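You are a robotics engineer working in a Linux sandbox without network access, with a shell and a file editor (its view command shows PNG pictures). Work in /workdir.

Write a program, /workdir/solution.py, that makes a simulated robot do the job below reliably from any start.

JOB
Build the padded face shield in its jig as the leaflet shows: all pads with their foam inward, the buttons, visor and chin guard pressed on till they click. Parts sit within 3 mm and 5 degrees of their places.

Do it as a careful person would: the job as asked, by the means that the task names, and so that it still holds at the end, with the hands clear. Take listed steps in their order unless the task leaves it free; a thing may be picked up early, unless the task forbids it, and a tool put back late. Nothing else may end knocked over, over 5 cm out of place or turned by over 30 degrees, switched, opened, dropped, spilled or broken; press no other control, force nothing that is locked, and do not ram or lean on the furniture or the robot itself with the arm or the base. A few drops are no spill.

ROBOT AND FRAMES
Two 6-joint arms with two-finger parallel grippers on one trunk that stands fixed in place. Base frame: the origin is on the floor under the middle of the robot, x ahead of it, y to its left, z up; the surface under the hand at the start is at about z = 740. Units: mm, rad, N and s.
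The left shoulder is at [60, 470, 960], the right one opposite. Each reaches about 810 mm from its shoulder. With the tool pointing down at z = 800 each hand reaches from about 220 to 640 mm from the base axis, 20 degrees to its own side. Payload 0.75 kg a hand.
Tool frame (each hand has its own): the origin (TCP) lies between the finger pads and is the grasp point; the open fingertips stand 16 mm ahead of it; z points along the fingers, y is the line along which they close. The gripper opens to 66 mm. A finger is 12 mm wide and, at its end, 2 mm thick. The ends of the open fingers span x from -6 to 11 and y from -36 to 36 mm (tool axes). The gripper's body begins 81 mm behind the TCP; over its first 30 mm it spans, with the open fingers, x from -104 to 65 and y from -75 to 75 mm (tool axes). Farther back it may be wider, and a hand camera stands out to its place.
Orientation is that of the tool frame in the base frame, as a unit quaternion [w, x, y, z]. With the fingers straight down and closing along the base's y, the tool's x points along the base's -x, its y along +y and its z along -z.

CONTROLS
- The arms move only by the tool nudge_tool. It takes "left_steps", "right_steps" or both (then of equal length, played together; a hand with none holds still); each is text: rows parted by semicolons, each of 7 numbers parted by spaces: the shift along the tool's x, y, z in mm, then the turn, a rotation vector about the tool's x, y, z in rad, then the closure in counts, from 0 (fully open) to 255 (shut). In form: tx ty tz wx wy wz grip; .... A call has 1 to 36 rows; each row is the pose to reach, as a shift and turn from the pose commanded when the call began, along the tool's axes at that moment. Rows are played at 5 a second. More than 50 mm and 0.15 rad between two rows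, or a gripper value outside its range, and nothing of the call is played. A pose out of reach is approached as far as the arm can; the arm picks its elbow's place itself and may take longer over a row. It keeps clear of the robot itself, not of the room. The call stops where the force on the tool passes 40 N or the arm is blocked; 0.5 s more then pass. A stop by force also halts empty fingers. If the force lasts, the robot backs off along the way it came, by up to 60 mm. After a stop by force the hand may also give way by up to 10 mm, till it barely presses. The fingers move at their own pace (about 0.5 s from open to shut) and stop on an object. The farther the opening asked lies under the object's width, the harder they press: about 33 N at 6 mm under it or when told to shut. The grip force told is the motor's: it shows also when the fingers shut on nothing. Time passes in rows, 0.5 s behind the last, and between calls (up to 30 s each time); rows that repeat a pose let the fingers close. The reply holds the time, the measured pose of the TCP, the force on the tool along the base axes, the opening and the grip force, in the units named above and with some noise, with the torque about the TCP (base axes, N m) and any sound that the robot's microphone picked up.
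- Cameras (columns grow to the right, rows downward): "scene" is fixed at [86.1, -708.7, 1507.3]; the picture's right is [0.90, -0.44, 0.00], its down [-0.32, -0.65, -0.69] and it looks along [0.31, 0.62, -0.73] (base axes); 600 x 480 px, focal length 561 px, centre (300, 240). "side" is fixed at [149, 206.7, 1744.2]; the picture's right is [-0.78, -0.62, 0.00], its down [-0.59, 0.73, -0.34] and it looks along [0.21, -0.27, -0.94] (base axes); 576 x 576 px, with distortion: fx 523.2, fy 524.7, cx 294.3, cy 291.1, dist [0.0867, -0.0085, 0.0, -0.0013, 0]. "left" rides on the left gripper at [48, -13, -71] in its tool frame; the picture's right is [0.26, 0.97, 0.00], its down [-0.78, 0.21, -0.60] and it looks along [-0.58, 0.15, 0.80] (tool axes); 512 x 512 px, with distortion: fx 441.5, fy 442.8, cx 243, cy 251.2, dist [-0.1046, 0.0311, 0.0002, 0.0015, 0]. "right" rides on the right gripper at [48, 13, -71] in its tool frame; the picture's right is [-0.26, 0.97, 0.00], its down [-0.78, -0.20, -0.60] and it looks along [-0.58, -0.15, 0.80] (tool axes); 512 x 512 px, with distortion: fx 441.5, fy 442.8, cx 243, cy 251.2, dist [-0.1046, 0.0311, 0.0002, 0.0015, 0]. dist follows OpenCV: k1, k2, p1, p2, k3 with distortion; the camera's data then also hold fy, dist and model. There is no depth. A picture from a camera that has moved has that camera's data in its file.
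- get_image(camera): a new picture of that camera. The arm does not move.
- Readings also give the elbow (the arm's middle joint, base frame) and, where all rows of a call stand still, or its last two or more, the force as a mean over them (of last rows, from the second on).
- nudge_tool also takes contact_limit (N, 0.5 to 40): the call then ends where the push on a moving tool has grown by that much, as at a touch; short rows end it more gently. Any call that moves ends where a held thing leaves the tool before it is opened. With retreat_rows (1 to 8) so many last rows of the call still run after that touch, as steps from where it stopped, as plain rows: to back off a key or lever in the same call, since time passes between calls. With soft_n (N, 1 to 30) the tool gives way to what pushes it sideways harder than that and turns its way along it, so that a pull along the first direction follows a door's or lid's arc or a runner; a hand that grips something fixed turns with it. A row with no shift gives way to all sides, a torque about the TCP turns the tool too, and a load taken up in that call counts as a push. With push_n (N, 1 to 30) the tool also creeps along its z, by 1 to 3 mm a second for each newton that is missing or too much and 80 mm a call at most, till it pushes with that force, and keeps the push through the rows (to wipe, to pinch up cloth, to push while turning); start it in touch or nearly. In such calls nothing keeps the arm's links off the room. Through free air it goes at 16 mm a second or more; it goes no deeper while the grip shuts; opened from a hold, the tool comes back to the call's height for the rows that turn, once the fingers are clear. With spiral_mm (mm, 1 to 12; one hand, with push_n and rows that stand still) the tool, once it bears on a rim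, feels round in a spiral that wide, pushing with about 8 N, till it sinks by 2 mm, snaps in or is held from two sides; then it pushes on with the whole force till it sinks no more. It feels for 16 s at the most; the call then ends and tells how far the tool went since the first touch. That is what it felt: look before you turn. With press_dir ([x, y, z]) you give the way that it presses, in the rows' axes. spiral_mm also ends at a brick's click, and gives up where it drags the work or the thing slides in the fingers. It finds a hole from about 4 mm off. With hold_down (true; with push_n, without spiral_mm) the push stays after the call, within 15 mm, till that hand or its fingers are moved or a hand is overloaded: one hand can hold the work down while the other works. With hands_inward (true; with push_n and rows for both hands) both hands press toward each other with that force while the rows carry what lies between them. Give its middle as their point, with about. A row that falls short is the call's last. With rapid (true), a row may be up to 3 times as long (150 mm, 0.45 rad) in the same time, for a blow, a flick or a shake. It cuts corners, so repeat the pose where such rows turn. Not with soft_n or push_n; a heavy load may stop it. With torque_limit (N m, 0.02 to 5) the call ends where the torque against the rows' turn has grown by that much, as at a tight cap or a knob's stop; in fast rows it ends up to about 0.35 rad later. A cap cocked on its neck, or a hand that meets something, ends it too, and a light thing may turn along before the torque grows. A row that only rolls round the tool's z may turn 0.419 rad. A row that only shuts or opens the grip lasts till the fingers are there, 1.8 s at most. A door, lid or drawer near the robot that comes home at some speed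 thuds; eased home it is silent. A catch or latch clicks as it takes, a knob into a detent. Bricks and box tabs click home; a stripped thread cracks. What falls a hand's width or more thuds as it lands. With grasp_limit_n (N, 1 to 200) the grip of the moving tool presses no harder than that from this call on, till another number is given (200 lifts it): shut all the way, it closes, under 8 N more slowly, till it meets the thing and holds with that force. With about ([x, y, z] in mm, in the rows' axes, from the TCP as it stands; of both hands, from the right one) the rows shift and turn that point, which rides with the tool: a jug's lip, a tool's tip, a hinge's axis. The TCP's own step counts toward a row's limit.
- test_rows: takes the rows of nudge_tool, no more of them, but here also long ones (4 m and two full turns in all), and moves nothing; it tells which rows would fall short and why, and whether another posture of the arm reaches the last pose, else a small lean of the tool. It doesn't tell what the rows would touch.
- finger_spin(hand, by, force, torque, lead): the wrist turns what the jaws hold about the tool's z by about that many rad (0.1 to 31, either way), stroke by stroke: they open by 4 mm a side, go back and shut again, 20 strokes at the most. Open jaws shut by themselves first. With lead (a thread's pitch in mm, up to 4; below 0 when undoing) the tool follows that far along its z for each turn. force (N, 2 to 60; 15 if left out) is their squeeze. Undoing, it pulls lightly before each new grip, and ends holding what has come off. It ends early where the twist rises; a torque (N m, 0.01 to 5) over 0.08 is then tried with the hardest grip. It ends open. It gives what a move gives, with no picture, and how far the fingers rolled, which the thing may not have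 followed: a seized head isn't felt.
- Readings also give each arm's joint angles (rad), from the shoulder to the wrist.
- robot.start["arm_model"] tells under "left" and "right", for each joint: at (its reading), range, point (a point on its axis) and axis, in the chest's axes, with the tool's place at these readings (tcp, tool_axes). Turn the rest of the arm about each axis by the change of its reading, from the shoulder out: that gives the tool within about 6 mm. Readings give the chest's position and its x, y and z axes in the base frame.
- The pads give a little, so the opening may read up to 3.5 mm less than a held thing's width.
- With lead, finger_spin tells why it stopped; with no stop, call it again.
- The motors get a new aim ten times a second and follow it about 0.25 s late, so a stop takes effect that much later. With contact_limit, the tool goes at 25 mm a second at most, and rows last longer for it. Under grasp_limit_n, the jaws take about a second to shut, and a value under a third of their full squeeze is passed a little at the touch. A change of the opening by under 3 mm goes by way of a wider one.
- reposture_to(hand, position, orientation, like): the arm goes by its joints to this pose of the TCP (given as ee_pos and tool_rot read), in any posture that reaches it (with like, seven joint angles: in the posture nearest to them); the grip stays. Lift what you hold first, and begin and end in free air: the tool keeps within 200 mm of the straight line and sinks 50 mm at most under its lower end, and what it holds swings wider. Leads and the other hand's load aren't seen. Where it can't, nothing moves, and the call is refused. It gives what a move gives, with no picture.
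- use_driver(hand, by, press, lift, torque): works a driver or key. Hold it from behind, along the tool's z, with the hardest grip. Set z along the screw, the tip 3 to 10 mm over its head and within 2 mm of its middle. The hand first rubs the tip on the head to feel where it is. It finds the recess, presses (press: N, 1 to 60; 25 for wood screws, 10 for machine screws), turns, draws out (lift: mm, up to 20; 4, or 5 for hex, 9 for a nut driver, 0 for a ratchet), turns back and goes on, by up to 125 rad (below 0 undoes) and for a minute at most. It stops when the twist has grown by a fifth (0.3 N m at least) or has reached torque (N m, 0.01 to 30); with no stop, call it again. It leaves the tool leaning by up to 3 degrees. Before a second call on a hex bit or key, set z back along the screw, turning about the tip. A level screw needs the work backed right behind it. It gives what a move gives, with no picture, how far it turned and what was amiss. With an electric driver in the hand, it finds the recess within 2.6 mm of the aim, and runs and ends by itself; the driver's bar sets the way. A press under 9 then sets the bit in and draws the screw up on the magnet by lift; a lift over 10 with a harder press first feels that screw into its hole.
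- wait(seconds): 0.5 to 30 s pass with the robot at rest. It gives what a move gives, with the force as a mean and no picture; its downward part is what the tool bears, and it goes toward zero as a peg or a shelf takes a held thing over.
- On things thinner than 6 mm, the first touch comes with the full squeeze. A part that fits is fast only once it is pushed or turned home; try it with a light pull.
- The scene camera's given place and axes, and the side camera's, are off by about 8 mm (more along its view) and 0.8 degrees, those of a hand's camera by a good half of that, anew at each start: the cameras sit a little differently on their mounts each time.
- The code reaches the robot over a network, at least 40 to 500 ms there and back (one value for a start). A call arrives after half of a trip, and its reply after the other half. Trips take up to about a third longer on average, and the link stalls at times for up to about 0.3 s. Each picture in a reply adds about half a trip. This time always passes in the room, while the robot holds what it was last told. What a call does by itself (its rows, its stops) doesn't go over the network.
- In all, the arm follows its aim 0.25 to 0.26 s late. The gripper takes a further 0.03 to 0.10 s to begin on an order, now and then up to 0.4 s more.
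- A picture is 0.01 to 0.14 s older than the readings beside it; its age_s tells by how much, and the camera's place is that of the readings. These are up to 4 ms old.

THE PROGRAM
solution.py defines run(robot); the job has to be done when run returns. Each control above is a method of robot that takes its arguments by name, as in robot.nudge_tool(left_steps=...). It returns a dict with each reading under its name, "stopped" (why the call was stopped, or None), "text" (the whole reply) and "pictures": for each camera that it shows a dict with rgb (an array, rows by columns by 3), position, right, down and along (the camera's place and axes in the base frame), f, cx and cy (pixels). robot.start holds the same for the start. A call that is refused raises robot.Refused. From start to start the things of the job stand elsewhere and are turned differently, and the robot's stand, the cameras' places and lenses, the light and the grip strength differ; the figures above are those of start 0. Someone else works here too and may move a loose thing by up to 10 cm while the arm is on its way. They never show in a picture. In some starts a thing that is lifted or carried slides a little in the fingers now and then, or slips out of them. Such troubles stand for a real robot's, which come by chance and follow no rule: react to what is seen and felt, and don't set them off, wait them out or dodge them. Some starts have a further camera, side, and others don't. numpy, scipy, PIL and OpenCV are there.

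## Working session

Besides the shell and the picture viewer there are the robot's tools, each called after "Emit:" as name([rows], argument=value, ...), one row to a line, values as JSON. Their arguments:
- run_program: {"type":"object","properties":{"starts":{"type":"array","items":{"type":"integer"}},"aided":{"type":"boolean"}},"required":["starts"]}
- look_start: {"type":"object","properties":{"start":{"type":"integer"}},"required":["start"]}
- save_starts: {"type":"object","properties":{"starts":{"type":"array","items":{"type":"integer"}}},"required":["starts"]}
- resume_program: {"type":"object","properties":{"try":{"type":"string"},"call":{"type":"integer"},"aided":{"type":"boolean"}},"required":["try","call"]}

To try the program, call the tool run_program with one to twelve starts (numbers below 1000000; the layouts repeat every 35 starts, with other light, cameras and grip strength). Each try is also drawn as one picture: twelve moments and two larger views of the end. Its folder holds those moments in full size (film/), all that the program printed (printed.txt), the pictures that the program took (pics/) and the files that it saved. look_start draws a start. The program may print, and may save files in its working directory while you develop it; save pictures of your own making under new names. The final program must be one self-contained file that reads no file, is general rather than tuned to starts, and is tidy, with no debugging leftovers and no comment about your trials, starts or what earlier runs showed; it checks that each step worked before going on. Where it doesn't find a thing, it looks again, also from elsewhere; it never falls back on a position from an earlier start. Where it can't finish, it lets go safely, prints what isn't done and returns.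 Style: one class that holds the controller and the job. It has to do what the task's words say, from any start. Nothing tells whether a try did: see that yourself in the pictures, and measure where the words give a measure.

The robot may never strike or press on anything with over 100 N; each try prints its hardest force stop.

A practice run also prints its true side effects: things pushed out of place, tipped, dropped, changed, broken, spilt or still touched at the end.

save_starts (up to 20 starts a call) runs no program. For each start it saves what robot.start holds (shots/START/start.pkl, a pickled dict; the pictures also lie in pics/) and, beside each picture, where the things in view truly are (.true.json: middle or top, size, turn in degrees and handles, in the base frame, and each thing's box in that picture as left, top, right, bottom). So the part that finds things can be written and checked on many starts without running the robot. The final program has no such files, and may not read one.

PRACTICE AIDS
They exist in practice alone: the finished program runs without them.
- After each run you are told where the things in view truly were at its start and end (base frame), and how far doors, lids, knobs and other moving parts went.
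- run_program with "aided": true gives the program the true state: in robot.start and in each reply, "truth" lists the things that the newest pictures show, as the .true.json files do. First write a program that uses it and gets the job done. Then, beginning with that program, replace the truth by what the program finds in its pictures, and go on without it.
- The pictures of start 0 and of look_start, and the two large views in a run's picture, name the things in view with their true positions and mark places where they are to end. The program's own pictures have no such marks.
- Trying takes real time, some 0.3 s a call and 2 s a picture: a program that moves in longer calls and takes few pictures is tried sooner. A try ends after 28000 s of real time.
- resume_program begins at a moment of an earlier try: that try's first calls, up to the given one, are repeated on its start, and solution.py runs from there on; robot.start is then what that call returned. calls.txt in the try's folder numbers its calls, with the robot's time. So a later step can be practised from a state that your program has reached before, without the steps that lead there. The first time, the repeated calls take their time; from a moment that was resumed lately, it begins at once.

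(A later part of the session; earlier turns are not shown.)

Emit:
run_program(starts=[0,1,3,4,6,7,10,13,21,30,31,32], aided=true)

```text
start 0: the program ran to its end; ended at 43 s after 29 calls; force stops 0; side effects: none; picture: runs/025_start0/film.png
truly, at the start (base frame, mm): shield frame middle [347.0, 224.0, 753.0], turned 171.0 degrees; back strap middle [558.0, 225.0, 747.0], turned 48.0 degrees; wide pad middle [600.0, -379.0, 749.0], turned -42.0 degrees; wide pad middle [440.0, -192.0, 749.0], turned -50.0 degrees; wide pad middle [526.0, -223.0, 749.0], turned 158.0 degrees; wide pad middle [310.0, -257.0, 749.0], turned 95.0 degrees; temple pad middle [581.0, -224.0, 749.0], turned 86.0 degrees; temple pad middle [270.0, -197.0, 749.0], turned -156.0 degrees; strap button middle [286.0, -359.0, 746.0], turned 140.0 degrees; strap button middle [291.0, -102.0, 746.0], turned -160.0 degrees; shield visor middle [431.0, -449.0, 820.0], turned 166.0 degrees; chin guard middle [377.0, -275.0, 747.0], turned 90.0 degrees
truly, at the end (base frame, mm): shield frame middle [347.0, 224.0, 753.0], turned 171.0 degrees; back strap middle [558.0, 225.0, 747.0], turned 48.0 degrees; wide pad middle [600.0, -379.0, 749.0], turned -42.0 degrees; wide pad middle [440.0, -192.0, 749.0], turned -50.0 degrees; wide pad middle [526.0, -223.0, 749.0], turned 158.0 degrees; wide pad middle [310.0, -257.0, 749.0], turned 95.0 degrees; temple pad middle [581.0, -224.0, 749.0], turned 86.0 degrees; temple pad middle [270.0, -197.0, 749.0], turned -156.0 degrees; strap button middle [286.0, -359.0, 746.0], turned 140.0 degrees; strap button middle [291.0, -102.0, 746.0], turned -160.0 degrees; shield visor middle [431.0, -449.0, 820.0], turned 166.0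 degrees; chin guard middle [377.0, -275.0, 747.0], turned 90.0 degrees; clip packet middle [410.0, -580.0, 751.0], turned -95.0 degrees; ear saver bundle middle [320.0, -630.0, 750.0], turned -86.0 degrees; elastic roll middle [410.0, -680.0, 750.0], turned -90.0 degrees; pad packet middle [510.0, -640.0, 751.0], turned -95.0 degrees

start 1: the program ran to its end; ended at 47 s after 29 calls; force stops 0; side effects: none; picture: runs/025_start1/film.png
truly, at the start (base frame, mm): shield frame middle [312.0, 395.0, 753.0], turned -82.0 degrees; back strap middle [511.0, 280.0, 747.0], turned -50.0 degrees; wide pad middle [235.0, 141.0, 749.0], turned -177.0 degrees; wide pad middle [598.0, 92.0, 749.0], turned -28.0 degrees; wide pad middle [280.0, -108.0, 749.0], turned 77.0 degrees; wide pad middle [344.0, -356.0, 749.0], turned -2.0 degrees; temple pad middle [280.0, -403.0, 749.0], turned 56.0 degrees; temple pad middle [325.0, -249.0, 749.0], turned 159.0 degrees; strap button middle [297.0, -59.0, 746.0], turned 177.0 degrees; strap button middle [318.0, 248.0, 746.0], turned -82.0 degrees; shield visor middle [458.0, -155.0, 820.0], turned -166.0 degrees; chin guard middle [482.0, -336.0, 747.0], turned 50.0 degrees
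truly, at the end (base frame, mm): shield frame middle [312.0, 395.0, 753.0], turned -82.0 degrees; back strap middle [511.0, 280.0, 747.0], turned -50.0 degrees; wide pad middle [235.0, 141.0, 749.0], turned -177.0 degrees; wide pad middle [598.0, 92.0, 749.0], turned -28.0 degrees; wide pad middle [280.0, -108.0, 749.0], turned 77.0 degrees; wide pad middle [344.0, -356.0, 749.0], turned -2.0 degrees; temple pad middle [280.0, -403.0, 749.0], turned 56.0 degrees; temple pad middle [325.0, -249.0, 749.0], turned 159.0 degrees; strap button middle [297.0, -59.0, 746.0], turned 177.0 degrees; strap button middle [318.0, 248.0, 746.0], turned -82.0 degrees; shield visor middle [458.0, -155.0, 820.0], turned -166.0 degrees; chin guard middle [482.0, -336.0, 747.0], turned 50.0 degrees; clip packet middle [360.0, -480.0, 751.0], turned -95.0 degrees; ear saver bundle middle [270.0, -530.0, 750.0], turned -86.0 degrees; elastic roll middle [360.0, -580.0, 750.0], turned -90.0 degrees; pad packet middle [460.0, -540.0, 751.0], turned -95.0 degrees

start 3: the program ran to its end; ended at 46 s after 29 calls; force stops 0; side effects: none; picture: runs/025_start3/film.png
truly, at the start (base frame, mm): shield frame middle [402.0, 320.0, 753.0], turned 88.0 degrees; back strap middle [645.0, 258.0, 747.0], turned 99.0 degrees; wide pad middle [335.0, -426.0, 749.0], turned 84.0 degrees; wide pad middle [389.0, -518.0, 749.0], turned -41.0 degrees; wide pad middle [549.0, -335.0, 749.0], turned 172.0 degrees; wide pad middle [323.0, -20.0, 749.0], turned -96.0 degrees; temple pad middle [352.0, -247.0, 749.0], turned -175.0 degrees; temple pad middle [365.0, -140.0, 749.0], turned 17.0 degrees; strap button middle [362.0, 129.0, 746.0], turned 131.0 degrees; strap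 button middle [479.0, -184.0, 746.0], turned 35.0 degrees; shield visor middle [659.0, -240.0, 820.0], turned -121.0 degrees; chin guard middle [704.0, -389.0, 747.0], turned 167.0 degrees; clip packet middle [460.0, -580.0, 751.0], turned -95.0 degrees
truly, at the end (base frame, mm): shield frame middle [402.0, 320.0, 753.0], turned 88.0 degrees; back strap middle [645.0, 258.0, 747.0], turned 99.0 degrees; wide pad middle [335.0, -426.0, 749.0], turned 84.0 degrees; wide pad middle [389.0, -518.0, 749.0], turned -41.0 degrees; wide pad middle [549.0, -335.0, 749.0], turned 172.0 degrees; wide pad middle [323.0, -20.0, 749.0], turned -96.0 degrees; temple pad middle [352.0, -247.0, 749.0], turned -175.0 degrees; temple pad middle [365.0, -140.0, 749.0], turned 17.0 degrees; strap button middle [362.0, 129.0, 746.0], turned 131.0 degrees; strap button middle [479.0, -184.0, 746.0], turned 35.0 degrees; shield visor middle [659.0, -240.0, 820.0], turned -121.0 degrees; chin guard middle [704.0, -389.0, 747.0], turned 167.0 degrees; ear saver bundle middle [370.0, -630.0, 750.0], turned -86.0 degrees; clip packet middle [460.0, -580.0, 751.0], turned -95.0 degrees; elastic roll middle [460.0, -680.0, 750.0], turned -90.0 degrees; pad packet middle [560.0, -640.0, 751.0], turned -95.0 degrees

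start 4: the program ran to its end; ended at 42 s after 29 calls; force stops 0; side effects: none; picture: runs/025_start4/film.png
truly, at the start (base frame, mm): shield frame middle [392.0, 356.0, 753.0], turned 42.0 degrees; back strap middle [638.0, 304.0, 747.0], turned 118.0 degrees; wide pad middle [371.0, 91.0, 749.0], turned -75.0 degrees; wide pad middle [321.0, -289.0, 749.0], turned -123.0 degrees; wide pad middle [509.0, -130.0, 749.0], turned 43.0 degrees; wide pad middle [559.0, -229.0, 749.0], turned 97.0 degrees; temple pad middle [562.0, -304.0, 749.0], turned 81.0 degrees; temple pad middle [368.0, -72.0, 749.0], turned 23.0 degrees; strap button middle [361.0, -120.0, 746.0], turned 37.0 degrees; strap button middle [318.0, -118.0, 746.0], turned -156.0 degrees; shield visor middle [652.0, -116.0, 820.0], turned 103.0 degrees; chin guard middle [413.0, -389.0, 747.0], turned -171.0 degrees; clip packet middle [460.0, -480.0, 751.0], turned -95.0 degrees; ear saver bundle middle [370.0, -530.0, 750.0], turned -86.0 degrees
truly, at the end (base frame, mm): shield frame middle [392.0, 356.0, 753.0], turned 42.0 degrees; back strap middle [638.0, 304.0, 747.0], turned 118.0 degrees; wide pad middle [371.0, 91.0, 749.0], turned -75.0 degrees; wide pad middle [321.0, -289.0, 749.0], turned -123.0 degrees; wide pad middle [509.0, -130.0, 749.0], turned 43.0 degrees; wide pad middle [559.0, -229.0, 749.0], turned 97.0 degrees; temple pad middle [562.0, -304.0, 749.0], turned 81.0 degrees; temple pad middle [368.0, -72.0, 749.0], turned 23.0 degrees; strap button middle [361.0, -120.0, 746.0], turned 37.0 degrees; strap button middle [318.0, -118.0, 746.0], turned -156.0 degrees; shield visor middle [652.0, -116.0, 820.0], turned 103.0 degrees; chin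 guard middle [413.0, -389.0, 747.0], turned -171.0 degrees; ear saver bundle middle [370.0, -530.0, 750.0], turned -86.0 degrees; clip packet middle [460.0, -480.0, 751.0], turned -95.0 degrees; elastic roll middle [460.0, -580.0, 750.0], turned -90.0 degrees; pad packet middle [560.0, -540.0, 751.0], turned -95.0 degrees

start 6: the program ran to its end; ended at 48 s after 28 calls; force stops 0; side effects: none; picture: runs/025_start6/film.png
truly, at the start (base frame, mm): shield frame middle [401.0, 216.0, 753.0], turned -3.0 degrees; back strap middle [568.0, 140.0, 747.0], turned -90.0 degrees; wide pad middle [455.0, -219.0, 749.0], turned -29.0 degrees; wide pad middle [397.0, -270.0, 749.0], turned -173.0 degrees; wide pad middle [464.0, -349.0, 749.0], turned 159.0 degrees; wide pad middle [315.0, -268.0, 749.0], turned 19.0 degrees; temple pad middle [304.0, -14.0, 749.0], turned 71.0 degrees; temple pad middle [557.0, -222.0, 749.0], turned 13.0 degrees; strap button middle [296.0, -143.0, 746.0], turned 62.0 degrees; strap button middle [391.0, 78.0, 746.0], turned 117.0 degrees; shield visor middle [631.0, -350.0, 820.0], turned -155.0 degrees; chin guard middle [508.0, -491.0, 747.0], turned -149.0 degrees; leaflet middle [769.0, -38.0, 873.0], turned -84.0 degrees
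truly, at the end (base frame, mm): shield frame middle [401.0, 216.0, 753.0], turned -3.0 degrees; back strap middle [568.0, 140.0, 747.0], turned -90.0 degrees; wide pad middle [455.0, -219.0, 749.0], turned -29.0 degrees; wide pad middle [397.0, -270.0, 749.0], turned -173.0 degrees; wide pad middle [464.0, -349.0, 749.0], turned 159.0 degrees; wide pad middle [315.0, -268.0, 749.0], turned 19.0 degrees; temple pad middle [304.0, -14.0, 749.0], turned 71.0 degrees; temple pad middle [557.0, -222.0, 749.0], turned 13.0 degrees; strap button middle [296.0, -143.0, 746.0], turned 62.0 degrees; strap button middle [391.0, 78.0, 746.0], turned 117.0 degrees; shield visor middle [631.0, -350.0, 820.0], turned -155.0 degrees; chin guard middle [508.0, -491.0, 747.0], turned -149.0 degrees; clip packet middle [410.0, -630.0, 751.0], turned -95.0 degrees; ear saver bundle middle [320.0, -680.0, 750.0], turned -86.0 degrees; elastic roll middle [410.0, -730.0, 750.0], turned -90.0 degrees; pad packet middle [510.0, -690.0, 751.0], turned -95.0 degrees

start 7: the program ran to its end; ended at 52 s after 29 calls; force stops 0; side effects: none; picture: runs/025_start7/film.png
truly, at the start (base frame, mm): shield frame middle [360.0, 310.0, 753.0], turned -114.0 degrees; back strap middle [581.0, 298.0, 747.0], turned -127.0 degrees; wide pad middle [295.0, 38.0, 749.0], turned 179.0 degrees; wide pad middle [272.0, -179.0, 749.0], turned -26.0 degrees; wide pad middle [458.0, -159.0, 749.0], turned -18.0 degrees; wide pad middle [511.0, -178.0, 749.0], turned 98.0 degrees; temple pad middle [373.0, -472.0, 749.0], turned -155.0 degrees; temple pad middle [370.0, -266.0, 749.0], turned 100.0 degrees; strap button middle [519.0, 136.0, 746.0], turned -59.0 degrees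; strap button middle [308.0, -110.0, 746.0], turned -128.0 degrees; shield visor middle [492.0, -321.0, 820.0], turned -27.0 degrees; chin guard middle [620.0, -172.0, 747.0], turned -34.0 degrees; clip packet middle [410.0, -580.0, 751.0], turned -95.0 degrees; pad packet middle [510.0, -640.0, 751.0], turned -95.0 degrees; ear saver bundle middle [320.0, -630.0, 750.0], turned -86.0 degrees; elastic roll middle [410.0, -680.0, 750.0], turned -90.0 degrees
truly, at the end (base frame, mm): shield frame middle [360.0, 310.0, 753.0], turned -114.0 degrees; back strap middle [581.0, 298.0, 747.0], turned -127.0 degrees; wide pad middle [295.0, 38.0, 749.0], turned 179.0 degrees; wide pad middle [272.0, -179.0, 749.0], turned -26.0 degrees; wide pad middle [458.0, -159.0, 749.0], turned -18.0 degrees; wide pad middle [511.0, -178.0, 749.0], turned 98.0 degrees; temple pad middle [373.0, -472.0, 749.0], turned -155.0 degrees; temple pad middle [370.0, -266.0, 749.0], turned 100.0 degrees; strap button middle [519.0, 136.0, 746.0], turned -59.0 degrees; strap button middle [308.0, -110.0, 746.0], turned -128.0 degrees; shield visor middle [492.0, -321.0, 820.0], turned -27.0 degrees; chin guard middle [620.0, -172.0, 747.0], turned -34.0 degrees; clip packet middle [410.0, -580.0, 751.0], turned -95.0 degrees; ear saver bundle middle [320.0, -630.0, 750.0], turned -86.0 degrees; elastic roll middle [410.0, -680.0, 750.0], turned -90.0 degrees; pad packet middle [510.0, -640.0, 751.0], turned -95.0 degrees

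start 10: the program ran to its end; ended at 46 s after 29 calls; force stops 0; side effects: none; picture: runs/025_start10/film.png
truly, at the start (base frame, mm): shield frame middle [438.0, 259.0, 753.0], turned -90.0 degrees; back strap middle [629.0, 147.0, 747.0], turned 75.0 degrees; wide pad middle [304.0, -123.0, 749.0], turned -81.0 degrees; wide pad middle [338.0, -577.0, 749.0], turned 83.0 degrees; wide pad middle [330.0, -479.0, 749.0], turned -58.0 degrees; wide pad middle [557.0, -456.0, 749.0], turned 120.0 degrees; temple pad middle [609.0, -443.0, 749.0], turned 107.0 degrees; temple pad middle [695.0, -295.0, 749.0], turned 86.0 degrees; strap button middle [537.0, 118.0, 746.0], turned -58.0 degrees; strap button middle [436.0, 131.0, 746.0], turned 0.0 degrees; shield visor middle [580.0, -314.0, 820.0], turned -100.0 degrees; chin guard middle [408.0, -252.0, 747.0], turned -45.0 degrees; clip packet middle [460.0, -630.0, 751.0], turned -95.0 degrees; ear saver bundle middle [370.0, -680.0, 750.0], turned -86.0 degrees
truly, at the end (base frame, mm): shield frame middle [438.0, 259.0, 753.0], turned -90.0 degrees; back strap middle [629.0, 147.0, 747.0], turned 75.0 degrees; wide pad middle [304.0, -123.0, 749.0], turned -81.0 degrees; wide pad middle [338.0, -577.0, 749.0], turned 83.0 degrees; wide pad middle [330.0, -479.0, 749.0], turned -58.0 degrees; wide pad middle [557.0, -456.0, 749.0], turned 120.0 degrees; temple pad middle [609.0, -443.0, 749.0], turned 107.0 degrees; temple pad middle [695.0, -295.0, 749.0], turned 86.0 degrees; strap button middle [537.0, 118.0, 746.0], turned -58.0 degrees; strap button middle [436.0, 131.0, 746.0], turned 0.0 degrees; shield visor middle [580.0, -314.0, 820.0], turned -100.0 degrees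; chin guard middle [408.0, -252.0, 747.0], turned -45.0 degrees; clip packet middle [460.0, -630.0, 751.0], turned -95.0 degrees; ear saver bundle middle [370.0, -680.0, 750.0], turned -86.0 degrees; elastic roll middle [460.0, -730.0, 750.0], turned -90.0 degrees

start 13: the program ran to its end; ended at 42 s after 29 calls; force stops 0; side effects: none; picture: runs/025_start13/film.png
truly, at the start (base frame, mm): shield frame middle [439.0, 185.0, 753.0], turned -74.0 degrees; back strap middle [659.0, 119.0, 747.0], turned -67.0 degrees; wide pad middle [500.0, -453.0, 749.0], turned 47.0 degrees; wide pad middle [340.0, -35.0, 749.0], turned 89.0 degrees; wide pad middle [457.0, -319.0, 749.0], turned -162.0 degrees; wide pad middle [413.0, -492.0, 749.0], turned -38.0 degrees; temple pad middle [547.0, -292.0, 749.0], turned -159.0 degrees; temple pad middle [670.0, -194.0, 749.0], turned 79.0 degrees; strap button middle [337.0, -162.0, 746.0], turned 135.0 degrees; strap button middle [554.0, -223.0, 746.0], turned 31.0 degrees; shield visor middle [670.0, -479.0, 820.0], turned 149.0 degrees; chin guard middle [345.0, -304.0, 747.0], turned 100.0 degrees
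truly, at the end (base frame, mm): shield frame middle [439.0, 185.0, 753.0], turned -74.0 degrees; back strap middle [659.0, 119.0, 747.0], turned -67.0 degrees; wide pad middle [500.0, -453.0, 749.0], turned 47.0 degrees; wide pad middle [340.0, -35.0, 749.0], turned 89.0 degrees; wide pad middle [457.0, -319.0, 749.0], turned -162.0 degrees; wide pad middle [413.0, -492.0, 749.0], turned -38.0 degrees; temple pad middle [547.0, -292.0, 749.0], turned -159.0 degrees; temple pad middle [670.0, -194.0, 749.0], turned 79.0 degrees; strap button middle [337.0, -162.0, 746.0], turned 135.0 degrees; strap button middle [554.0, -223.0, 746.0], turned 31.0 degrees; shield visor middle [670.0, -479.0, 820.0], turned 149.0 degrees; chin guard middle [345.0, -304.0, 747.0], turned 100.0 degrees; clip packet middle [460.0, -630.0, 751.0], turned -95.0 degrees; ear saver bundle middle [370.0, -680.0, 750.0], turned -86.0 degrees; elastic roll middle [460.0, -730.0, 750.0], turned -90.0 degrees

start 21: the program ran to its end; ended at 41 s after 29 calls; force stops 0; side effects: none; picture: runs/025_start21/film.png
truly, at the start (base frame, mm): shield frame middle [485.0, 401.0, 753.0], turned 130.0 degrees; back strap middle [742.0, 384.0, 747.0], turned -66.0 degrees; wide pad middle [315.0, -196.0, 749.0], turned -116.0 degrees; wide pad middle [432.0, -254.0, 749.0], turned 72.0 degrees; wide pad middle [523.0, -64.0, 749.0], turned -23.0 degrees; wide pad middle [481.0, -184.0, 749.0], turned 127.0 degrees; temple pad middle [389.0, 229.0, 749.0], turned 130.0 degrees; temple pad middle [492.0, -279.0, 749.0], turned -93.0 degrees; strap button middle [391.0, -158.0, 746.0], turned -159.0 degrees; strap button middle [323.0, 261.0, 746.0], turned -66.0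 degrees; shield visor middle [591.0, -237.0, 820.0], turned -106.0 degrees; chin guard middle [315.0, -75.0, 747.0], turned -83.0 degrees
truly, at the end (base frame, mm): shield frame middle [485.0, 401.0, 753.0], turned 130.0 degrees; back strap middle [742.0, 384.0, 747.0], turned -66.0 degrees; wide pad middle [315.0, -196.0, 749.0], turned -116.0 degrees; wide pad middle [432.0, -254.0, 749.0], turned 72.0 degrees; wide pad middle [523.0, -64.0, 749.0], turned -23.0 degrees; wide pad middle [481.0, -184.0, 749.0], turned 127.0 degrees; temple pad middle [389.0, 229.0, 749.0], turned 130.0 degrees; temple pad middle [492.0, -279.0, 749.0], turned -93.0 degrees; strap button middle [391.0, -158.0, 746.0], turned -159.0 degrees; strap button middle [323.0, 261.0, 746.0], turned -66.0 degrees; shield visor middle [591.0, -237.0, 820.0], turned -106.0 degrees; chin guard middle [315.0, -75.0, 747.0], turned -83.0 degrees; ear saver bundle middle [370.0, -530.0, 750.0], turned -86.0 degrees; clip packet middle [460.0, -480.0, 751.0], turned -95.0 degrees; elastic roll middle [460.0, -580.0, 750.0], turned -90.0 degrees; pad packet middle [560.0, -540.0, 751.0], turned -95.0 degrees

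start 30: the program ran to its end; ended at 54 s after 29 calls; force stops 0; side effects: none; picture: runs/025_start30/film.png
truly, at the start (base frame, mm): shield frame middle [403.0, 293.0, 753.0], turned 93.0 degrees; back strap middle [611.0, 282.0, 747.0], turned -80.0 degrees; wide pad middle [598.0, -387.0, 749.0], turned 116.0 degrees; wide pad middle [293.0, 5.0, 749.0], turned -20.0 degrees; wide pad middle [292.0, -487.0, 749.0], turned 25.0 degrees; wide pad middle [310.0, -214.0, 749.0], turned 80.0 degrees; temple pad middle [284.0, -137.0, 749.0], turned 27.0 degrees; temple pad middle [643.0, -146.0, 749.0], turned -157.0 degrees; strap button middle [359.0, 134.0, 746.0], turned 89.0 degrees; strap button middle [473.0, -378.0, 746.0], turned 172.0 degrees; shield visor middle [497.0, -264.0, 820.0], turned 144.0 degrees; chin guard middle [414.0, -470.0, 747.0], turned 43.0 degrees
truly, at the end (base frame, mm): shield frame middle [403.0, 293.0, 753.0], turned 93.0 degrees; back strap middle [611.0, 282.0, 747.0], turned -80.0 degrees; wide pad middle [598.0, -387.0, 749.0], turned 116.0 degrees; wide pad middle [293.0, 5.0, 749.0], turned -20.0 degrees; wide pad middle [292.0, -487.0, 749.0], turned 25.0 degrees; wide pad middle [310.0, -214.0, 749.0], turned 80.0 degrees; temple pad middle [284.0, -137.0, 749.0], turned 27.0 degrees; temple pad middle [643.0, -146.0, 749.0], turned -157.0 degrees; strap button middle [359.0, 134.0, 746.0], turned 89.0 degrees; strap button middle [473.0, -378.0, 746.0], turned 172.0 degrees; shield visor middle [497.0, -264.0, 820.0], turned 144.0 degrees; chin guard middle [414.0, -470.0, 747.0], turned 43.0 degrees; clip packet middle [410.0, -580.0, 751.0], turned -95.0 degrees; ear saver bundle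 middle [320.0, -630.0, 750.0], turned -86.0 degrees; elastic roll middle [410.0, -680.0, 750.0], turned -90.0 degrees; pad packet middle [510.0, -640.0, 751.0], turned -95.0 degrees

start 31: the program ran to its end; ended at 42 s after 29 calls; force stops 0; side effects: none; picture: runs/025_start31/film.png
truly, at the start (base frame, mm): shield frame middle [425.0, 214.0, 753.0], turned 105.0 degrees; back strap middle [596.0, 283.0, 747.0], turned 106.0 degrees; wide pad middle [294.0, -232.0, 749.0], turned 51.0 degrees; wide pad middle [264.0, -557.0, 749.0], turned 132.0 degrees; wide pad middle [438.0, -381.0, 749.0], turned -75.0 degrees; wide pad middle [367.0, -338.0, 749.0], turned 64.0 degrees; temple pad middle [391.0, -487.0, 749.0], turned -77.0 degrees; temple pad middle [348.0, -219.0, 749.0], turned 122.0 degrees; strap button middle [257.0, -298.0, 746.0], turned 139.0 degrees; strap button middle [303.0, -83.0, 746.0], turned -84.0 degrees; shield visor middle [635.0, -200.0, 820.0], turned 79.0 degrees; chin guard middle [455.0, -250.0, 747.0], turned 4.0 degrees; clip packet middle [410.0, -630.0, 751.0], turned -95.0 degrees; ear saver bundle middle [320.0, -680.0, 750.0], turned -86.0 degrees
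truly, at the end (base frame, mm): shield frame middle [425.0, 214.0, 753.0], turned 105.0 degrees; back strap middle [596.0, 283.0, 747.0], turned 106.0 degrees; wide pad middle [294.0, -232.0, 749.0], turned 51.0 degrees; wide pad middle [264.0, -557.0, 749.0], turned 132.0 degrees; wide pad middle [438.0, -381.0, 749.0], turned -75.0 degrees; wide pad middle [367.0, -338.0, 749.0], turned 64.0 degrees; temple pad middle [391.0, -487.0, 749.0], turned -77.0 degrees; temple pad middle [348.0, -219.0, 749.0], turned 122.0 degrees; strap button middle [257.0, -298.0, 746.0], turned 139.0 degrees; strap button middle [303.0, -83.0, 746.0], turned -84.0 degrees; shield visor middle [635.0, -200.0, 820.0], turned 79.0 degrees; chin guard middle [455.0, -250.0, 747.0], turned 4.0 degrees; clip packet middle [410.0, -630.0, 751.0], turned -95.0 degrees; ear saver bundle middle [320.0, -680.0, 750.0], turned -86.0 degrees; elastic roll middle [410.0, -730.0, 750.0], turned -90.0 degrees; pad packet middle [510.0, -690.0, 751.0], turned -95.0 degrees

start 32: the program ran to its end; ended at 41 s after 29 calls; force stops 0; side effects: none; picture: runs/025_start32/film.png
truly, at the start (base frame, mm): shield frame middle [331.0, 418.0, 753.0], turned 88.0 degrees; back strap middle [484.0, 335.0, 747.0], turned -106.0 degrees; wide pad middle [324.0, 276.0, 749.0], turned 38.0 degrees; wide pad middle [261.0, -429.0, 749.0], turned 83.0 degrees; wide pad middle [234.0, -325.0, 749.0], turned -78.0 degrees; wide pad middle [248.0, 54.0, 749.0], turned 33.0 degrees; temple pad middle [562.0, 68.0, 749.0], turned 76.0 degrees; temple pad middle [342.0, -179.0, 749.0], turned 172.0 degrees; strap button middle [477.0, -84.0, 746.0], turned 12.0 degrees; strap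 button middle [385.0, -101.0, 746.0], turned -67.0 degrees; shield visor middle [598.0, -223.0, 820.0], turned 30.0 degrees; chin guard middle [417.0, -271.0, 747.0], turned 132.0 degrees; clip packet middle [360.0, -480.0, 751.0], turned -95.0 degrees
truly, at the end (base frame, mm): shield frame middle [331.0, 418.0, 753.0], turned 88.0 degrees; back strap middle [484.0, 335.0, 747.0], turned -106.0 degrees; wide pad middle [324.0, 276.0, 749.0], turned 38.0 degrees; wide pad middle [261.0, -429.0, 749.0], turned 83.0 degrees; wide pad middle [234.0, -325.0, 749.0], turned -78.0 degrees; wide pad middle [248.0, 54.0, 749.0], turned 33.0 degrees; temple pad middle [562.0, 68.0, 749.0], turned 76.0 degrees; temple pad middle [342.0, -179.0, 749.0], turned 172.0 degrees; strap button middle [477.0, -84.0, 746.0], turned 12.0 degrees; strap button middle [385.0, -101.0, 746.0], turned -67.0 degrees; shield visor middle [598.0, -223.0, 820.0], turned 30.0 degrees; chin guard middle [417.0, -271.0, 747.0], turned 132.0 degrees; clip packet middle [360.0, -480.0, 751.0], turned -95.0 degrees; ear saver bundle middle [270.0, -530.0, 750.0], turned -86.0 degrees; elastic roll middle [360.0, -580.0, 750.0], turned -90.0 degrees; pad packet middle [460.0, -540.0, 751.0], turned -95.0 degrees
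```

```bash
cd /workdir; ls; ls src tools runs | head -100; wc -l src/*; cat tools/mk.sh
```

```text
old
pics
runs
shots
solution.py
src
start0
tools
v
runs:
002_start1
004_start0
005_start0
006_start2
007_start2
008_start0
008_start1
009_start2
010_start2
010_start5
011_start2
012_start2
013_start2
014_start2
014_start5
015_start2
016_start2
017_start2
018_start2
019_start2
019_start5
020_start2
021_start2
022_start2
023_start2
024_start2
025_start0
025_start1
025_start10
025_start13
025_start21
025_start3
025_start30
025_start31
025_start32
025_start4
025_start6
025_start7

src:
a_head.py
b_solids.py
c_parts.py
d_arm.py
e_vision.py
g_class.py
h_plan.py
h_survey.py
i_hand.py

tools:
base.py
dev.py
e1.py
e2.py
e3.py
e4.py
ed.py
env.py
env2.py
f1.py
f2.py
f3.py
geo.py
mk.sh
mont.py
ov.py
p.sh
pm.py
vis0.py
x1.py
x10.py
x2.py
x3.py
x4.py
x5.py
x6.py
x7.py
x8.py
x9.py
   98 src/a_head.py
  122 src/b_solids.py
  152 src/c_parts.py
  127 src/d_arm.py
  168 src/e_vision.py
  355 src/g_class.py
   63 src/h_plan.py
   16 src/h_survey.py
  138 src/i_hand.py
 1239 total
#!/bin/bash
# usage: mk.sh [dev files...]  -> solution.py
cd /workdir; cat src/[a-y]*.py > solution.py
if [ $# -eq 0 ]; then cat src/z_run.py >> solution.py; else for f in "$@"; do cat tools/$f.py >> solution.py; done; fi
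python3 -c "import ast;ast.parse(open('solution.py').read())"
```

```bash
cd /workdir; cat src/a_head.py src/b_solids.py src/c_parts.py
```

```text
"""Builds the padded face shield in its jig with two arms and their hand cameras.

The arms are soft and their readings are off, so everything is measured in pictures: models of the
parts are fitted to the edges that the hand cameras see, and one Kalman filter holds the errors of
the arms and cameras together with the poses of the parts.  Lengths are in mm, angles in rad.
"""

import functools
import itertools
from types import SimpleNamespace as Record

import cv2
import numpy as np
from scipy.spatial import ConvexHull, cKDTree
from scipy.spatial.transform import Rotation

TABLE = 740.0


# ---------------------------------------------------------------- poses (4 x 4, single or stacked)

def pose(position=(0, 0, 0), axes=np.eye(3)):
    stack = np.broadcast_shapes(np.shape(position)[:-1], np.shape(axes)[:-2])
    matrix = np.zeros(stack + (4, 4))
    matrix[..., :3, :3], matrix[..., :3, 3], matrix[..., 3, 3] = axes, position, 1
    return matrix


def shift(x, y, z):
    return pose(np.stack(np.broadcast_arrays(x, y, z), -1))


def turn(axis, angle):
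    """A pure turn about axis 0, 1 or 2."""
    i, j = (axis + 1) % 3, (axis + 2) % 3
    matrix = np.tile(np.eye(4), np.shape(angle) + (1, 1))
    matrix[..., i, i] = matrix[..., j, j] = np.cos(angle)
    matrix[..., j, i], matrix[..., i, j] = np.sin(angle), -np.sin(angle)
    return matrix


def flat(x, y, z=0.0, yaw=0.0):
    return shift(x, y, z) @ turn(2, yaw)


def inverse(matrix):
    axes = np.swapaxes(matrix[..., :3, :3], -1, -2)
    return pose(-(axes @ matrix[..., :3, 3:])[..., 0], axes)


def twist(vector):
    """The pose given by a shift and a rotation vector."""
    vector = np.array(vector, float)
    axes = Rotation.from_rotvec(vector[..., 3:].reshape(-1, 3)).as_matrix()
    return pose(vector[..., :3], axes.reshape(vector.shape[:-1] + (3, 3)))


def untwist(matrix):
    turns = Rotation.from_matrix(matrix[..., :3, :3].reshape(-1, 3, 3)).as_rotvec()
    return np.concatenate([matrix[..., :3, 3], turns.reshape(matrix.shape[:-2] + (3,))], -1)


def adjoint(matrix):
    """Takes a small twist about this pose to the frame that the pose is given in."""
    axes = matrix[:3, :3]
    return np.block([[axes, np.cross(matrix[:3, 3], axes.T).T], [np.zeros((3, 3)), axes]])


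def carry(matrix, points):
    """Rows of points, moved by a pose."""
    axes = np.swapaxes(matrix[..., :3, :3], -1, -2)
    return np.asarray(points, float) @ axes + matrix[..., None, :3, 3]


def heading(matrix):
    return np.arctan2(matrix[..., 1, 0], matrix[..., 0, 0])


def tilt(matrix):
    return np.arccos(np.clip(matrix[..., 2, 2], -1, 1))


def norm(vector):
    return np.linalg.norm(vector, axis=-1)


def unit(vector):
    return vector / (norm(vector)[..., None] + 1e-12)


def dot(a, b):
    return np.einsum("...i,...i", a, b)


def grid(*axes):
    return np.stack(np.meshgrid(*axes, indexing="ij"), -1)


# ---------------------------------------------------------------- solids made of convex pieces

COLOURS = {"wood": (190, 150, 95), "board": (205, 203, 185), "blue": (25, 50, 105),
           "green": (25, 105, 35), "red": (140, 22, 18), "yellow": (170, 140, 15),
           "orange": (190, 85, 20), "black": (28, 28, 28), "white": (190, 182, 165),
           "finger": (22, 17, 8), "glass": (135, 125, 100)}
PAINTS = list(COLOURS)
WOOD, BOARD, BLACK, WHITE, FINGER, GLASS = map(
    PAINTS.index, ("wood", "board", "black", "white", "finger", "glass"))


def block(low, high, bevel=0.0):
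    """Corner points of a box with bevelled edges."""
    middle, half = np.add(low, high) / 2, np.subtract(high, low) / 2
    signs = np.array(list(itertools.product((-1, 1), repeat=3)))
    insets = bevel * (1 - np.eye(3)) if bevel else np.zeros((1, 3))
    return np.vstack([middle + signs * (half - inset) for inset in insets])


def bar(start, end, width, bottom, top, bevel=0.55):
    """A box that stands on the line between two points of the plane."""
    along = np.subtract(end, start)
    place = flat(*start, 0, np.arctan2(along[1], along[0]))
    return carry(place, block((0, -width / 2, bottom), (norm(along), width / 2, top), bevel))


def lathe(middle, profile, sides=20):
    """A round piece from (radius, height) pairs."""
    angles = np.arange(sides) * 2 * np.pi / sides
    return np.array([(middle[0] + r * np.cos(a), middle[1] + r * np.sin(a), z)
                     for r, z in profile for a in angles])


def arc(radii, heights, half_angle, count, centre=0.0):
    """A wall of straight pieces along an arc that bulges toward +x."""
    angles = np.linspace(-half_angle, half_angle, count + 1)
    return [np.array([(centre + r * np.cos(a), r * np.sin(a), z)
                      for r, z, a in itertools.product(radii, heights, ends)])
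            for ends in zip(angles, angles[1:])]


def mirrored(pieces):
    return list(pieces) + [piece * (1, -1, 1) for piece in pieces]


def thinned(points, spacing):
    return points[np.unique(np.round(points / spacing), axis=0, return_index=True)[1]]


def convex(points):
    """Corners and planes of the points' hull, the plane of the largest face first."""
    hull = ConvexHull(points)
    a, b, c = points[hull.simplices.T]
    planes, face = np.unique(hull.equations.round(5), axis=0, return_inverse=True)
    areas = np.bincount(face.ravel(), norm(np.cross(b - a, c - a)))
    return Record(corners=points[hull.vertices], planes=planes[np.argsort(-areas)])


def hull_edges(points, spacing):
    """Rows of: a point on an edge of the hull, the edge's way, the normals of its two faces."""
    hull, rows = ConvexHull(points), []
    normals = hull.equations[:, :3]
    for i, k in itertools.product(range(len(normals)), range(3)):
        j = hull.neighbors[i, k]
        if j > i and normals[i] @ normals[j] < 0.9999:
            a, b = points[np.delete(hull.simplices[i], k)]
            count, way = max(1, round(norm(b - a) / spacing)), unit(b - a)
            rows += [(a + (b - a) * (n + 0.5) / count, way, normals[i], normals[j])
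                     for n in range(count)]
    return np.array(rows)


def solid(spacing, lowest_edge=-np.inf, **painted):
    """A model from lists of convex pieces, each under the name of its paint."""
    pieces = [piece for group in painted.values() for piece in group]
    paints = np.array([PAINTS.index(paint) for paint, group in painted.items() for _ in group])
    planes = [convex(piece).planes for piece in pieces]
    middles = np.array([(piece.min(0) + piece.max(0)) / 2 for piece in pieces])
    edges = [hull_edges(piece, spacing) for piece in pieces]
    edge_paints, edges = np.repeat(paints, [len(rows) for rows in edges]), np.vstack(edges)
    used = edges[:, 0, 2] > lowest_edge
    return Record(pieces=pieces, paints=paints, middles=middles, hull=convex(np.vstack(pieces)),
                  radii=np.array([norm(p - middle).max() for p, middle in zip(pieces, middles)]),
                  planes=np.array([np.resize(p, (max(map(len, planes)), 4)) for p in planes], "f4"),
                  points=edges[used, 0], ways=edges[used, 1], faces=edges[used, 2:],
                  edge_paints=edge_paints[used], cloud=thinned(edges[:, 0], 1.3 * spacing))


def cast(bodies, rays):
    """Depth, paint and index of the first body on each ray; bodies: (solid, pose in the camera)."""
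    depth, ways = np.full(len(rays), np.inf), unit(rays)
    paint, owner = np.zeros(len(rays), int), np.full(len(rays), -1)
    for index, (body, place) in enumerate(bodies):
        middles = carry(place, body.middles)
        ray, piece = np.nonzero(ways @ middles.T > np.sqrt(np.maximum(
            dot(middles, middles) - body.radii ** 2, 0)) - 1e3 * (norm(middles) < body.radii))
        planes = (body.planes @ inverse(place)).astype("f4").T
        for some in (planes[:, :6], planes) if len(ray) else ():
            (x, y, z, outside), (u, v, w) = some.take(piece, 2), rays.T.astype("f4").take(ray, 1)
            slope = x * u + y * v + z * w
            crossing = -outside / np.where(slope == 0, 1e-9, slope)
            enter = np.where(slope < 0, crossing, 0).max(0)
            hits = enter < np.minimum(np.where(slope < 0, np.inf, crossing).min(0), depth[ray])
            hits = np.flatnonzero(hits)[np.argsort(-enter[hits])]
            ray, piece, enter = ray[hits], piece[hits], enter[hits]
        if len(ray):
            depth[ray], paint[ray], owner[ray] = enter, body.paints[piece], index
    return depth, paint, owner


def distance_to(shape, places, cloud, cap=30.0):
    """How near the cloud of points comes to a convex shape, at each of its places."""
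    corners = carry(places, shape.corners)
    low, high = corners.min(1) - cap, corners.max(1) + cap
    cloud = cloud[((cloud > low.min(0)) & (cloud < high.max(0))).all(1)]
    i, j = np.nonzero(((cloud > low[:, None]) & (cloud < high[:, None])).all(2))
    local = np.einsum("nk,nkj->nj", cloud[j] - places[i, :3, 3], places[i, :3, :3])
    least = np.full(len(places), cap)
    np.minimum.at(least, i, (local @ shape.planes[:, :3].T + shape.planes[:, 3]).max(1))
    return least


# ---------------------------------------------------------------- the jig and the parts

PLATE = 8.0                       # thickness of the jig's plate
RADIUS = 96.4                     # of the frame's channel and the chin guard
PIN, BEND, BROW = np.array([(-68.0, 72.0), (33.9, 72.0), (76.0, 30.0)])
DIAGONAL = (BEND + BROW) / 2
STRAP_BACK = -37.9


def jig_solid():
    def guide(x, y, yaw):
        profile = ((0, 0), (0, 3.2), (2.8, 7.4), (8.7, 7.4), (8.7, 0))
        points = [(a, b, z) for a, z in profile for b in (-6.9, 6.9)]
        return carry(flat(x, y, PLATE, yaw), points)

    support = block((-115.4, 21.15, PLATE), (-99.7, 28.85, PLATE + 7.8), 1.3)
    return solid(2.0, lowest_edge=3.0, board=[block((-122.5, -110, 0), (122.5, 110, PLATE), 1.5)],
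                 red=[guide(103.7, 0, 0)]
                 + mirrored([guide(-37.5, 74.5, np.pi / 2), guide(-77.9, 72, np.pi), support]))


def nubs(middle, way, top):
    """The two stops on a band between which a pad sits."""
    return [bar(middle + side * 7.9 * unit(way), middle + side * 11.8 * unit(way), 3.3, top - 1,
                top + 2.8) for side in (-1, 1)]


def frame_solid():
    def strut(start, angle):
        return bar(start, (4 + 94.4 * np.cos(angle), 94.4 * np.sin(angle)), 3.6, 0, 8.1)

    half = [bar((-54.4, 72), BEND, 3.3, 0, 16), bar(PIN, (-52.4, 72), 3.3, 0, 7.8),
            bar(BEND, BROW, 3.3, 0, 16), *nubs(DIAGONAL, BROW - BEND, 16),
            *nubs(np.array([4.0, 72.0]), BEND - PIN, 16), strut(BEND, 1.177), strut(BROW, 0.394),
            lathe(PIN, ((6.5, 0), (7.3, 0.8), (7.3, 7), (6.5, 7.8))),
            lathe(PIN, ((2.8, 3), (2.8, 25.6), (1.6, 26.8)), 12),
            carry(flat(4, 0, 0, 1.221), block((RADIUS - 3.6, 1.35, 0), (RADIUS + 3.7, 4.2, 11.2)))]
    channel = [piece for radii, top in (((-3.6, -2.6), 17.3), ((2.4, 3.5), 13.4), ((-3, 3), 3))
               for piece in arc(np.add(radii, RADIUS), (0, top), 1.221, 10, 4)]
    brow = [bar(BROW * (1, -1), BROW, 3.3, 0, 16), *nubs(BROW * (1, 0), BROW * (0, 1), 16)]
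    return solid(2.0, blue=mirrored(half) + brow + channel)


def strap_solid():
    ring, bend = np.array([0.0, 72.0]), np.array([STRAP_BACK, 33.0])
    half = [bar(ring + 5 * unit(bend - ring), bend, 3.2, 0, 11.8), lathe(ring, ((7.3, 0), (7.3, 12)))]
    back = [bar(bend * (1, -1), bend, 3.2, 0, 11.8), *nubs(bend * (1, 0), ring, 11.8)]
    return solid(1.5, green=mirrored(half) + back)


def pad_solid(half_length, paint):
    """The clip's middle is the origin; the foam is on the +y side."""
    clip = [block((-6.8, -3.9, 15.5), (6.8, 3.9, 17.6), 0.45),
            *mirrored([block((-6.8, 1.9, 4), (6.8, 3.9, 16))])]
    foam = [block((-half_length, 3.9, 0), (half_length, 14, 17), 2.05)]
    return solid(1.0, white=clip, **{paint: foam})


def button_solid():
    return solid(1.0, red=[lathe((0, 0), ((8.5, 0), (8.5, 12), (7.7, 12.8)), 40)])


def visor_solid():
    return solid(3.0, glass=arc((95.4, 96.6), (-0.3, 160.3), 1.222, 30, -RADIUS))


def guard_solid():
    return solid(1.5, orange=arc((RADIUS - 3.86, RADIUS + 3.86), (0, 14.9), 0.733, 6, -RADIUS))


def grips(spots, height, lowest, spins=(0,)):
    """Ways to hold a part. Spots: x, y, the yaw of the fingers' plane, the width, the opening, a cost.

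    The fingers lean about their closing line, pass through the spot at this height and end just
    above the lowest level. A round part may be held at any of the spins about its axis.
    """
    rows = np.array([(*spot, flip, lean) for spot in spots for flip in (0, np.pi)
                     for lean in np.radians(np.arange(-49, 50, 7))])
    x, y, yaw, width, opening, cost, flip, lean = rows.T
    beyond = (height - lowest - 5 * np.abs(np.sin(lean))) / np.cos(lean)
    tools = flat(x, y, height, yaw + flip) @ turn(1, np.pi + lean) @ shift(-3, 0, beyond - 16)
    return Record(tools=turn(2, np.array(spins))[:, None] @ tools, width=width, opening=opening,
                  cost=cost + (lean / 0.6) ** 2)


def on_arc(angles, radius, width, opening):
    return [(radius * np.cos(a) - RADIUS, radius * np.sin(a), a + np.pi / 2, width, opening,
             3 * a * a)
            for a in angles]


def both_sides(spots):
    return spots + [(x, -y, -yaw, *rest) for x, y, yaw, *rest in spots]


def pad_kind(half_length, paint, count):
    spots = [(0, 5, 0, 18, 30, 0), (0, 9.5, np.pi / 2, 2 * half_length, 2 * half_length + 12, 2)]
    return Record(solid=pad_solid(half_length, paint), paint=paint, count=count, landmark=False,
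                  grips=grips(spots, 11, 4), keys=[(-7, 0, 3), (7, 0, 3)])


def part_kinds():
    """For each kind: its model, how it may be held, and the points that have to meet their places."""
    frame_spots = both_sides([(x, 72, 0, 3.3, 18, 1) for x in (-16, 4, 20)]
                             + [(*DIAGONAL, -np.pi / 4, 3.3, 14, 0)]) + [(76, 0, np.pi / 2, 3.3, 14, 0)]
    strap_spots = both_sides([(-20, 51.4, 0.8, 3.2, 18, 1), (STRAP_BACK, 0, np.pi / 2, 3.2, 18, 0)])[:3]
    return {
        "jig": Record(solid=jig_solid(), paint="board", count=1, landmark=True),
        "frame": Record(solid=frame_solid(), paint="blue", count=1, landmark=True,
                        grips=grips(frame_spots, 10, 3),
                        keys=[(104, 0, 0), (-68, 72, 0), (-68, -72, 0)]),
        "strap": Record(solid=strap_solid(), paint="green", count=1, landmark=True,
                        grips=grips(strap_spots, 8, 2),
                        keys=[(0, 72, 0), (0, -72, 0), (STRAP_BACK, 0, 0)]),
        "button": Record(solid=button_solid(), paint="red", count=2, landmark=False,
                         grips=grips([(0, 0, 0, 17, 30, 0)], 8, 2.5, np.arange(6) * np.pi / 6),
                         keys=[(0, 0, 0)]),
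        "wide pad": pad_kind(18, "black", 4),
        "temple pad": pad_kind(12, "yellow", 2),
        "visor": Record(solid=visor_solid(), paint="glass", count=1, landmark=False,
                        grips=grips(on_arc(np.linspace(-0.9, 0.9, 7), 96, 1.5, 22), 148, 138),
                        keys=[(0, 0, 0), (-63, 90, 0), (-63, -90, 0)]),
        "chin guard": Record(solid=guard_solid(), paint="orange", count=1, landmark=False,
                             grips=grips(on_arc(np.linspace(-0.61, 0.61, 6), 95.7, 7.7, 22), 9, 2.5),
                             keys=[(0, 0, 0), (-25, 64, 0), (-25, -64, 0)])}


def leaflet_steps():
    """Each part with what it sits on, and its pose there.

    Gates are the heights above that pose at which it has to be in line to go on; snap is the most
    force that a part which snaps on may be given.
    """
    def seat(name, base, place, gates, snap=0, doubt=0.6, extra=0):
        return Record(name=name, base=base, place=place, gates=gates, snap=snap, doubt=doubt, extra=extra)

    def pad(name, base, *place):
        return seat(name, base, flat(*place), (11.5, 2.8))

    return [seat("frame", "jig", shift(-1.5, 0, PLATE), (7.4,), doubt=1.3),
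            seat("strap", "frame", shift(PIN[0], 0, 7.8), (19,)),
            *[seat("button", "frame", shift(PIN[0], side * PIN[1], 19.8), (7,), 16) for side in (1, -1)],
            pad("wide pad", "frame", BROW[0], 0, 0.5, np.pi / 2),
            pad("wide pad", "frame", *DIAGONAL, 0.5, 3 * np.pi / 4),
            pad("wide pad", "frame", *DIAGONAL * (1, -1), 0.5, np.pi / 4),
            pad("wide pad", "strap", STRAP_BACK, 0, -3.7, -np.pi / 2),
            pad("temple pad", "frame", 4, 72, 0.5, np.pi),
            pad("temple pad", "frame", 4, -72, 0.5, 0),
            seat("visor", "frame", shift(4 + RADIUS, 0, 3), (14.3,), 28, extra=25),
            seat("chin guard", "visor", shift(0, 0, 152), (8,), 28)]
```

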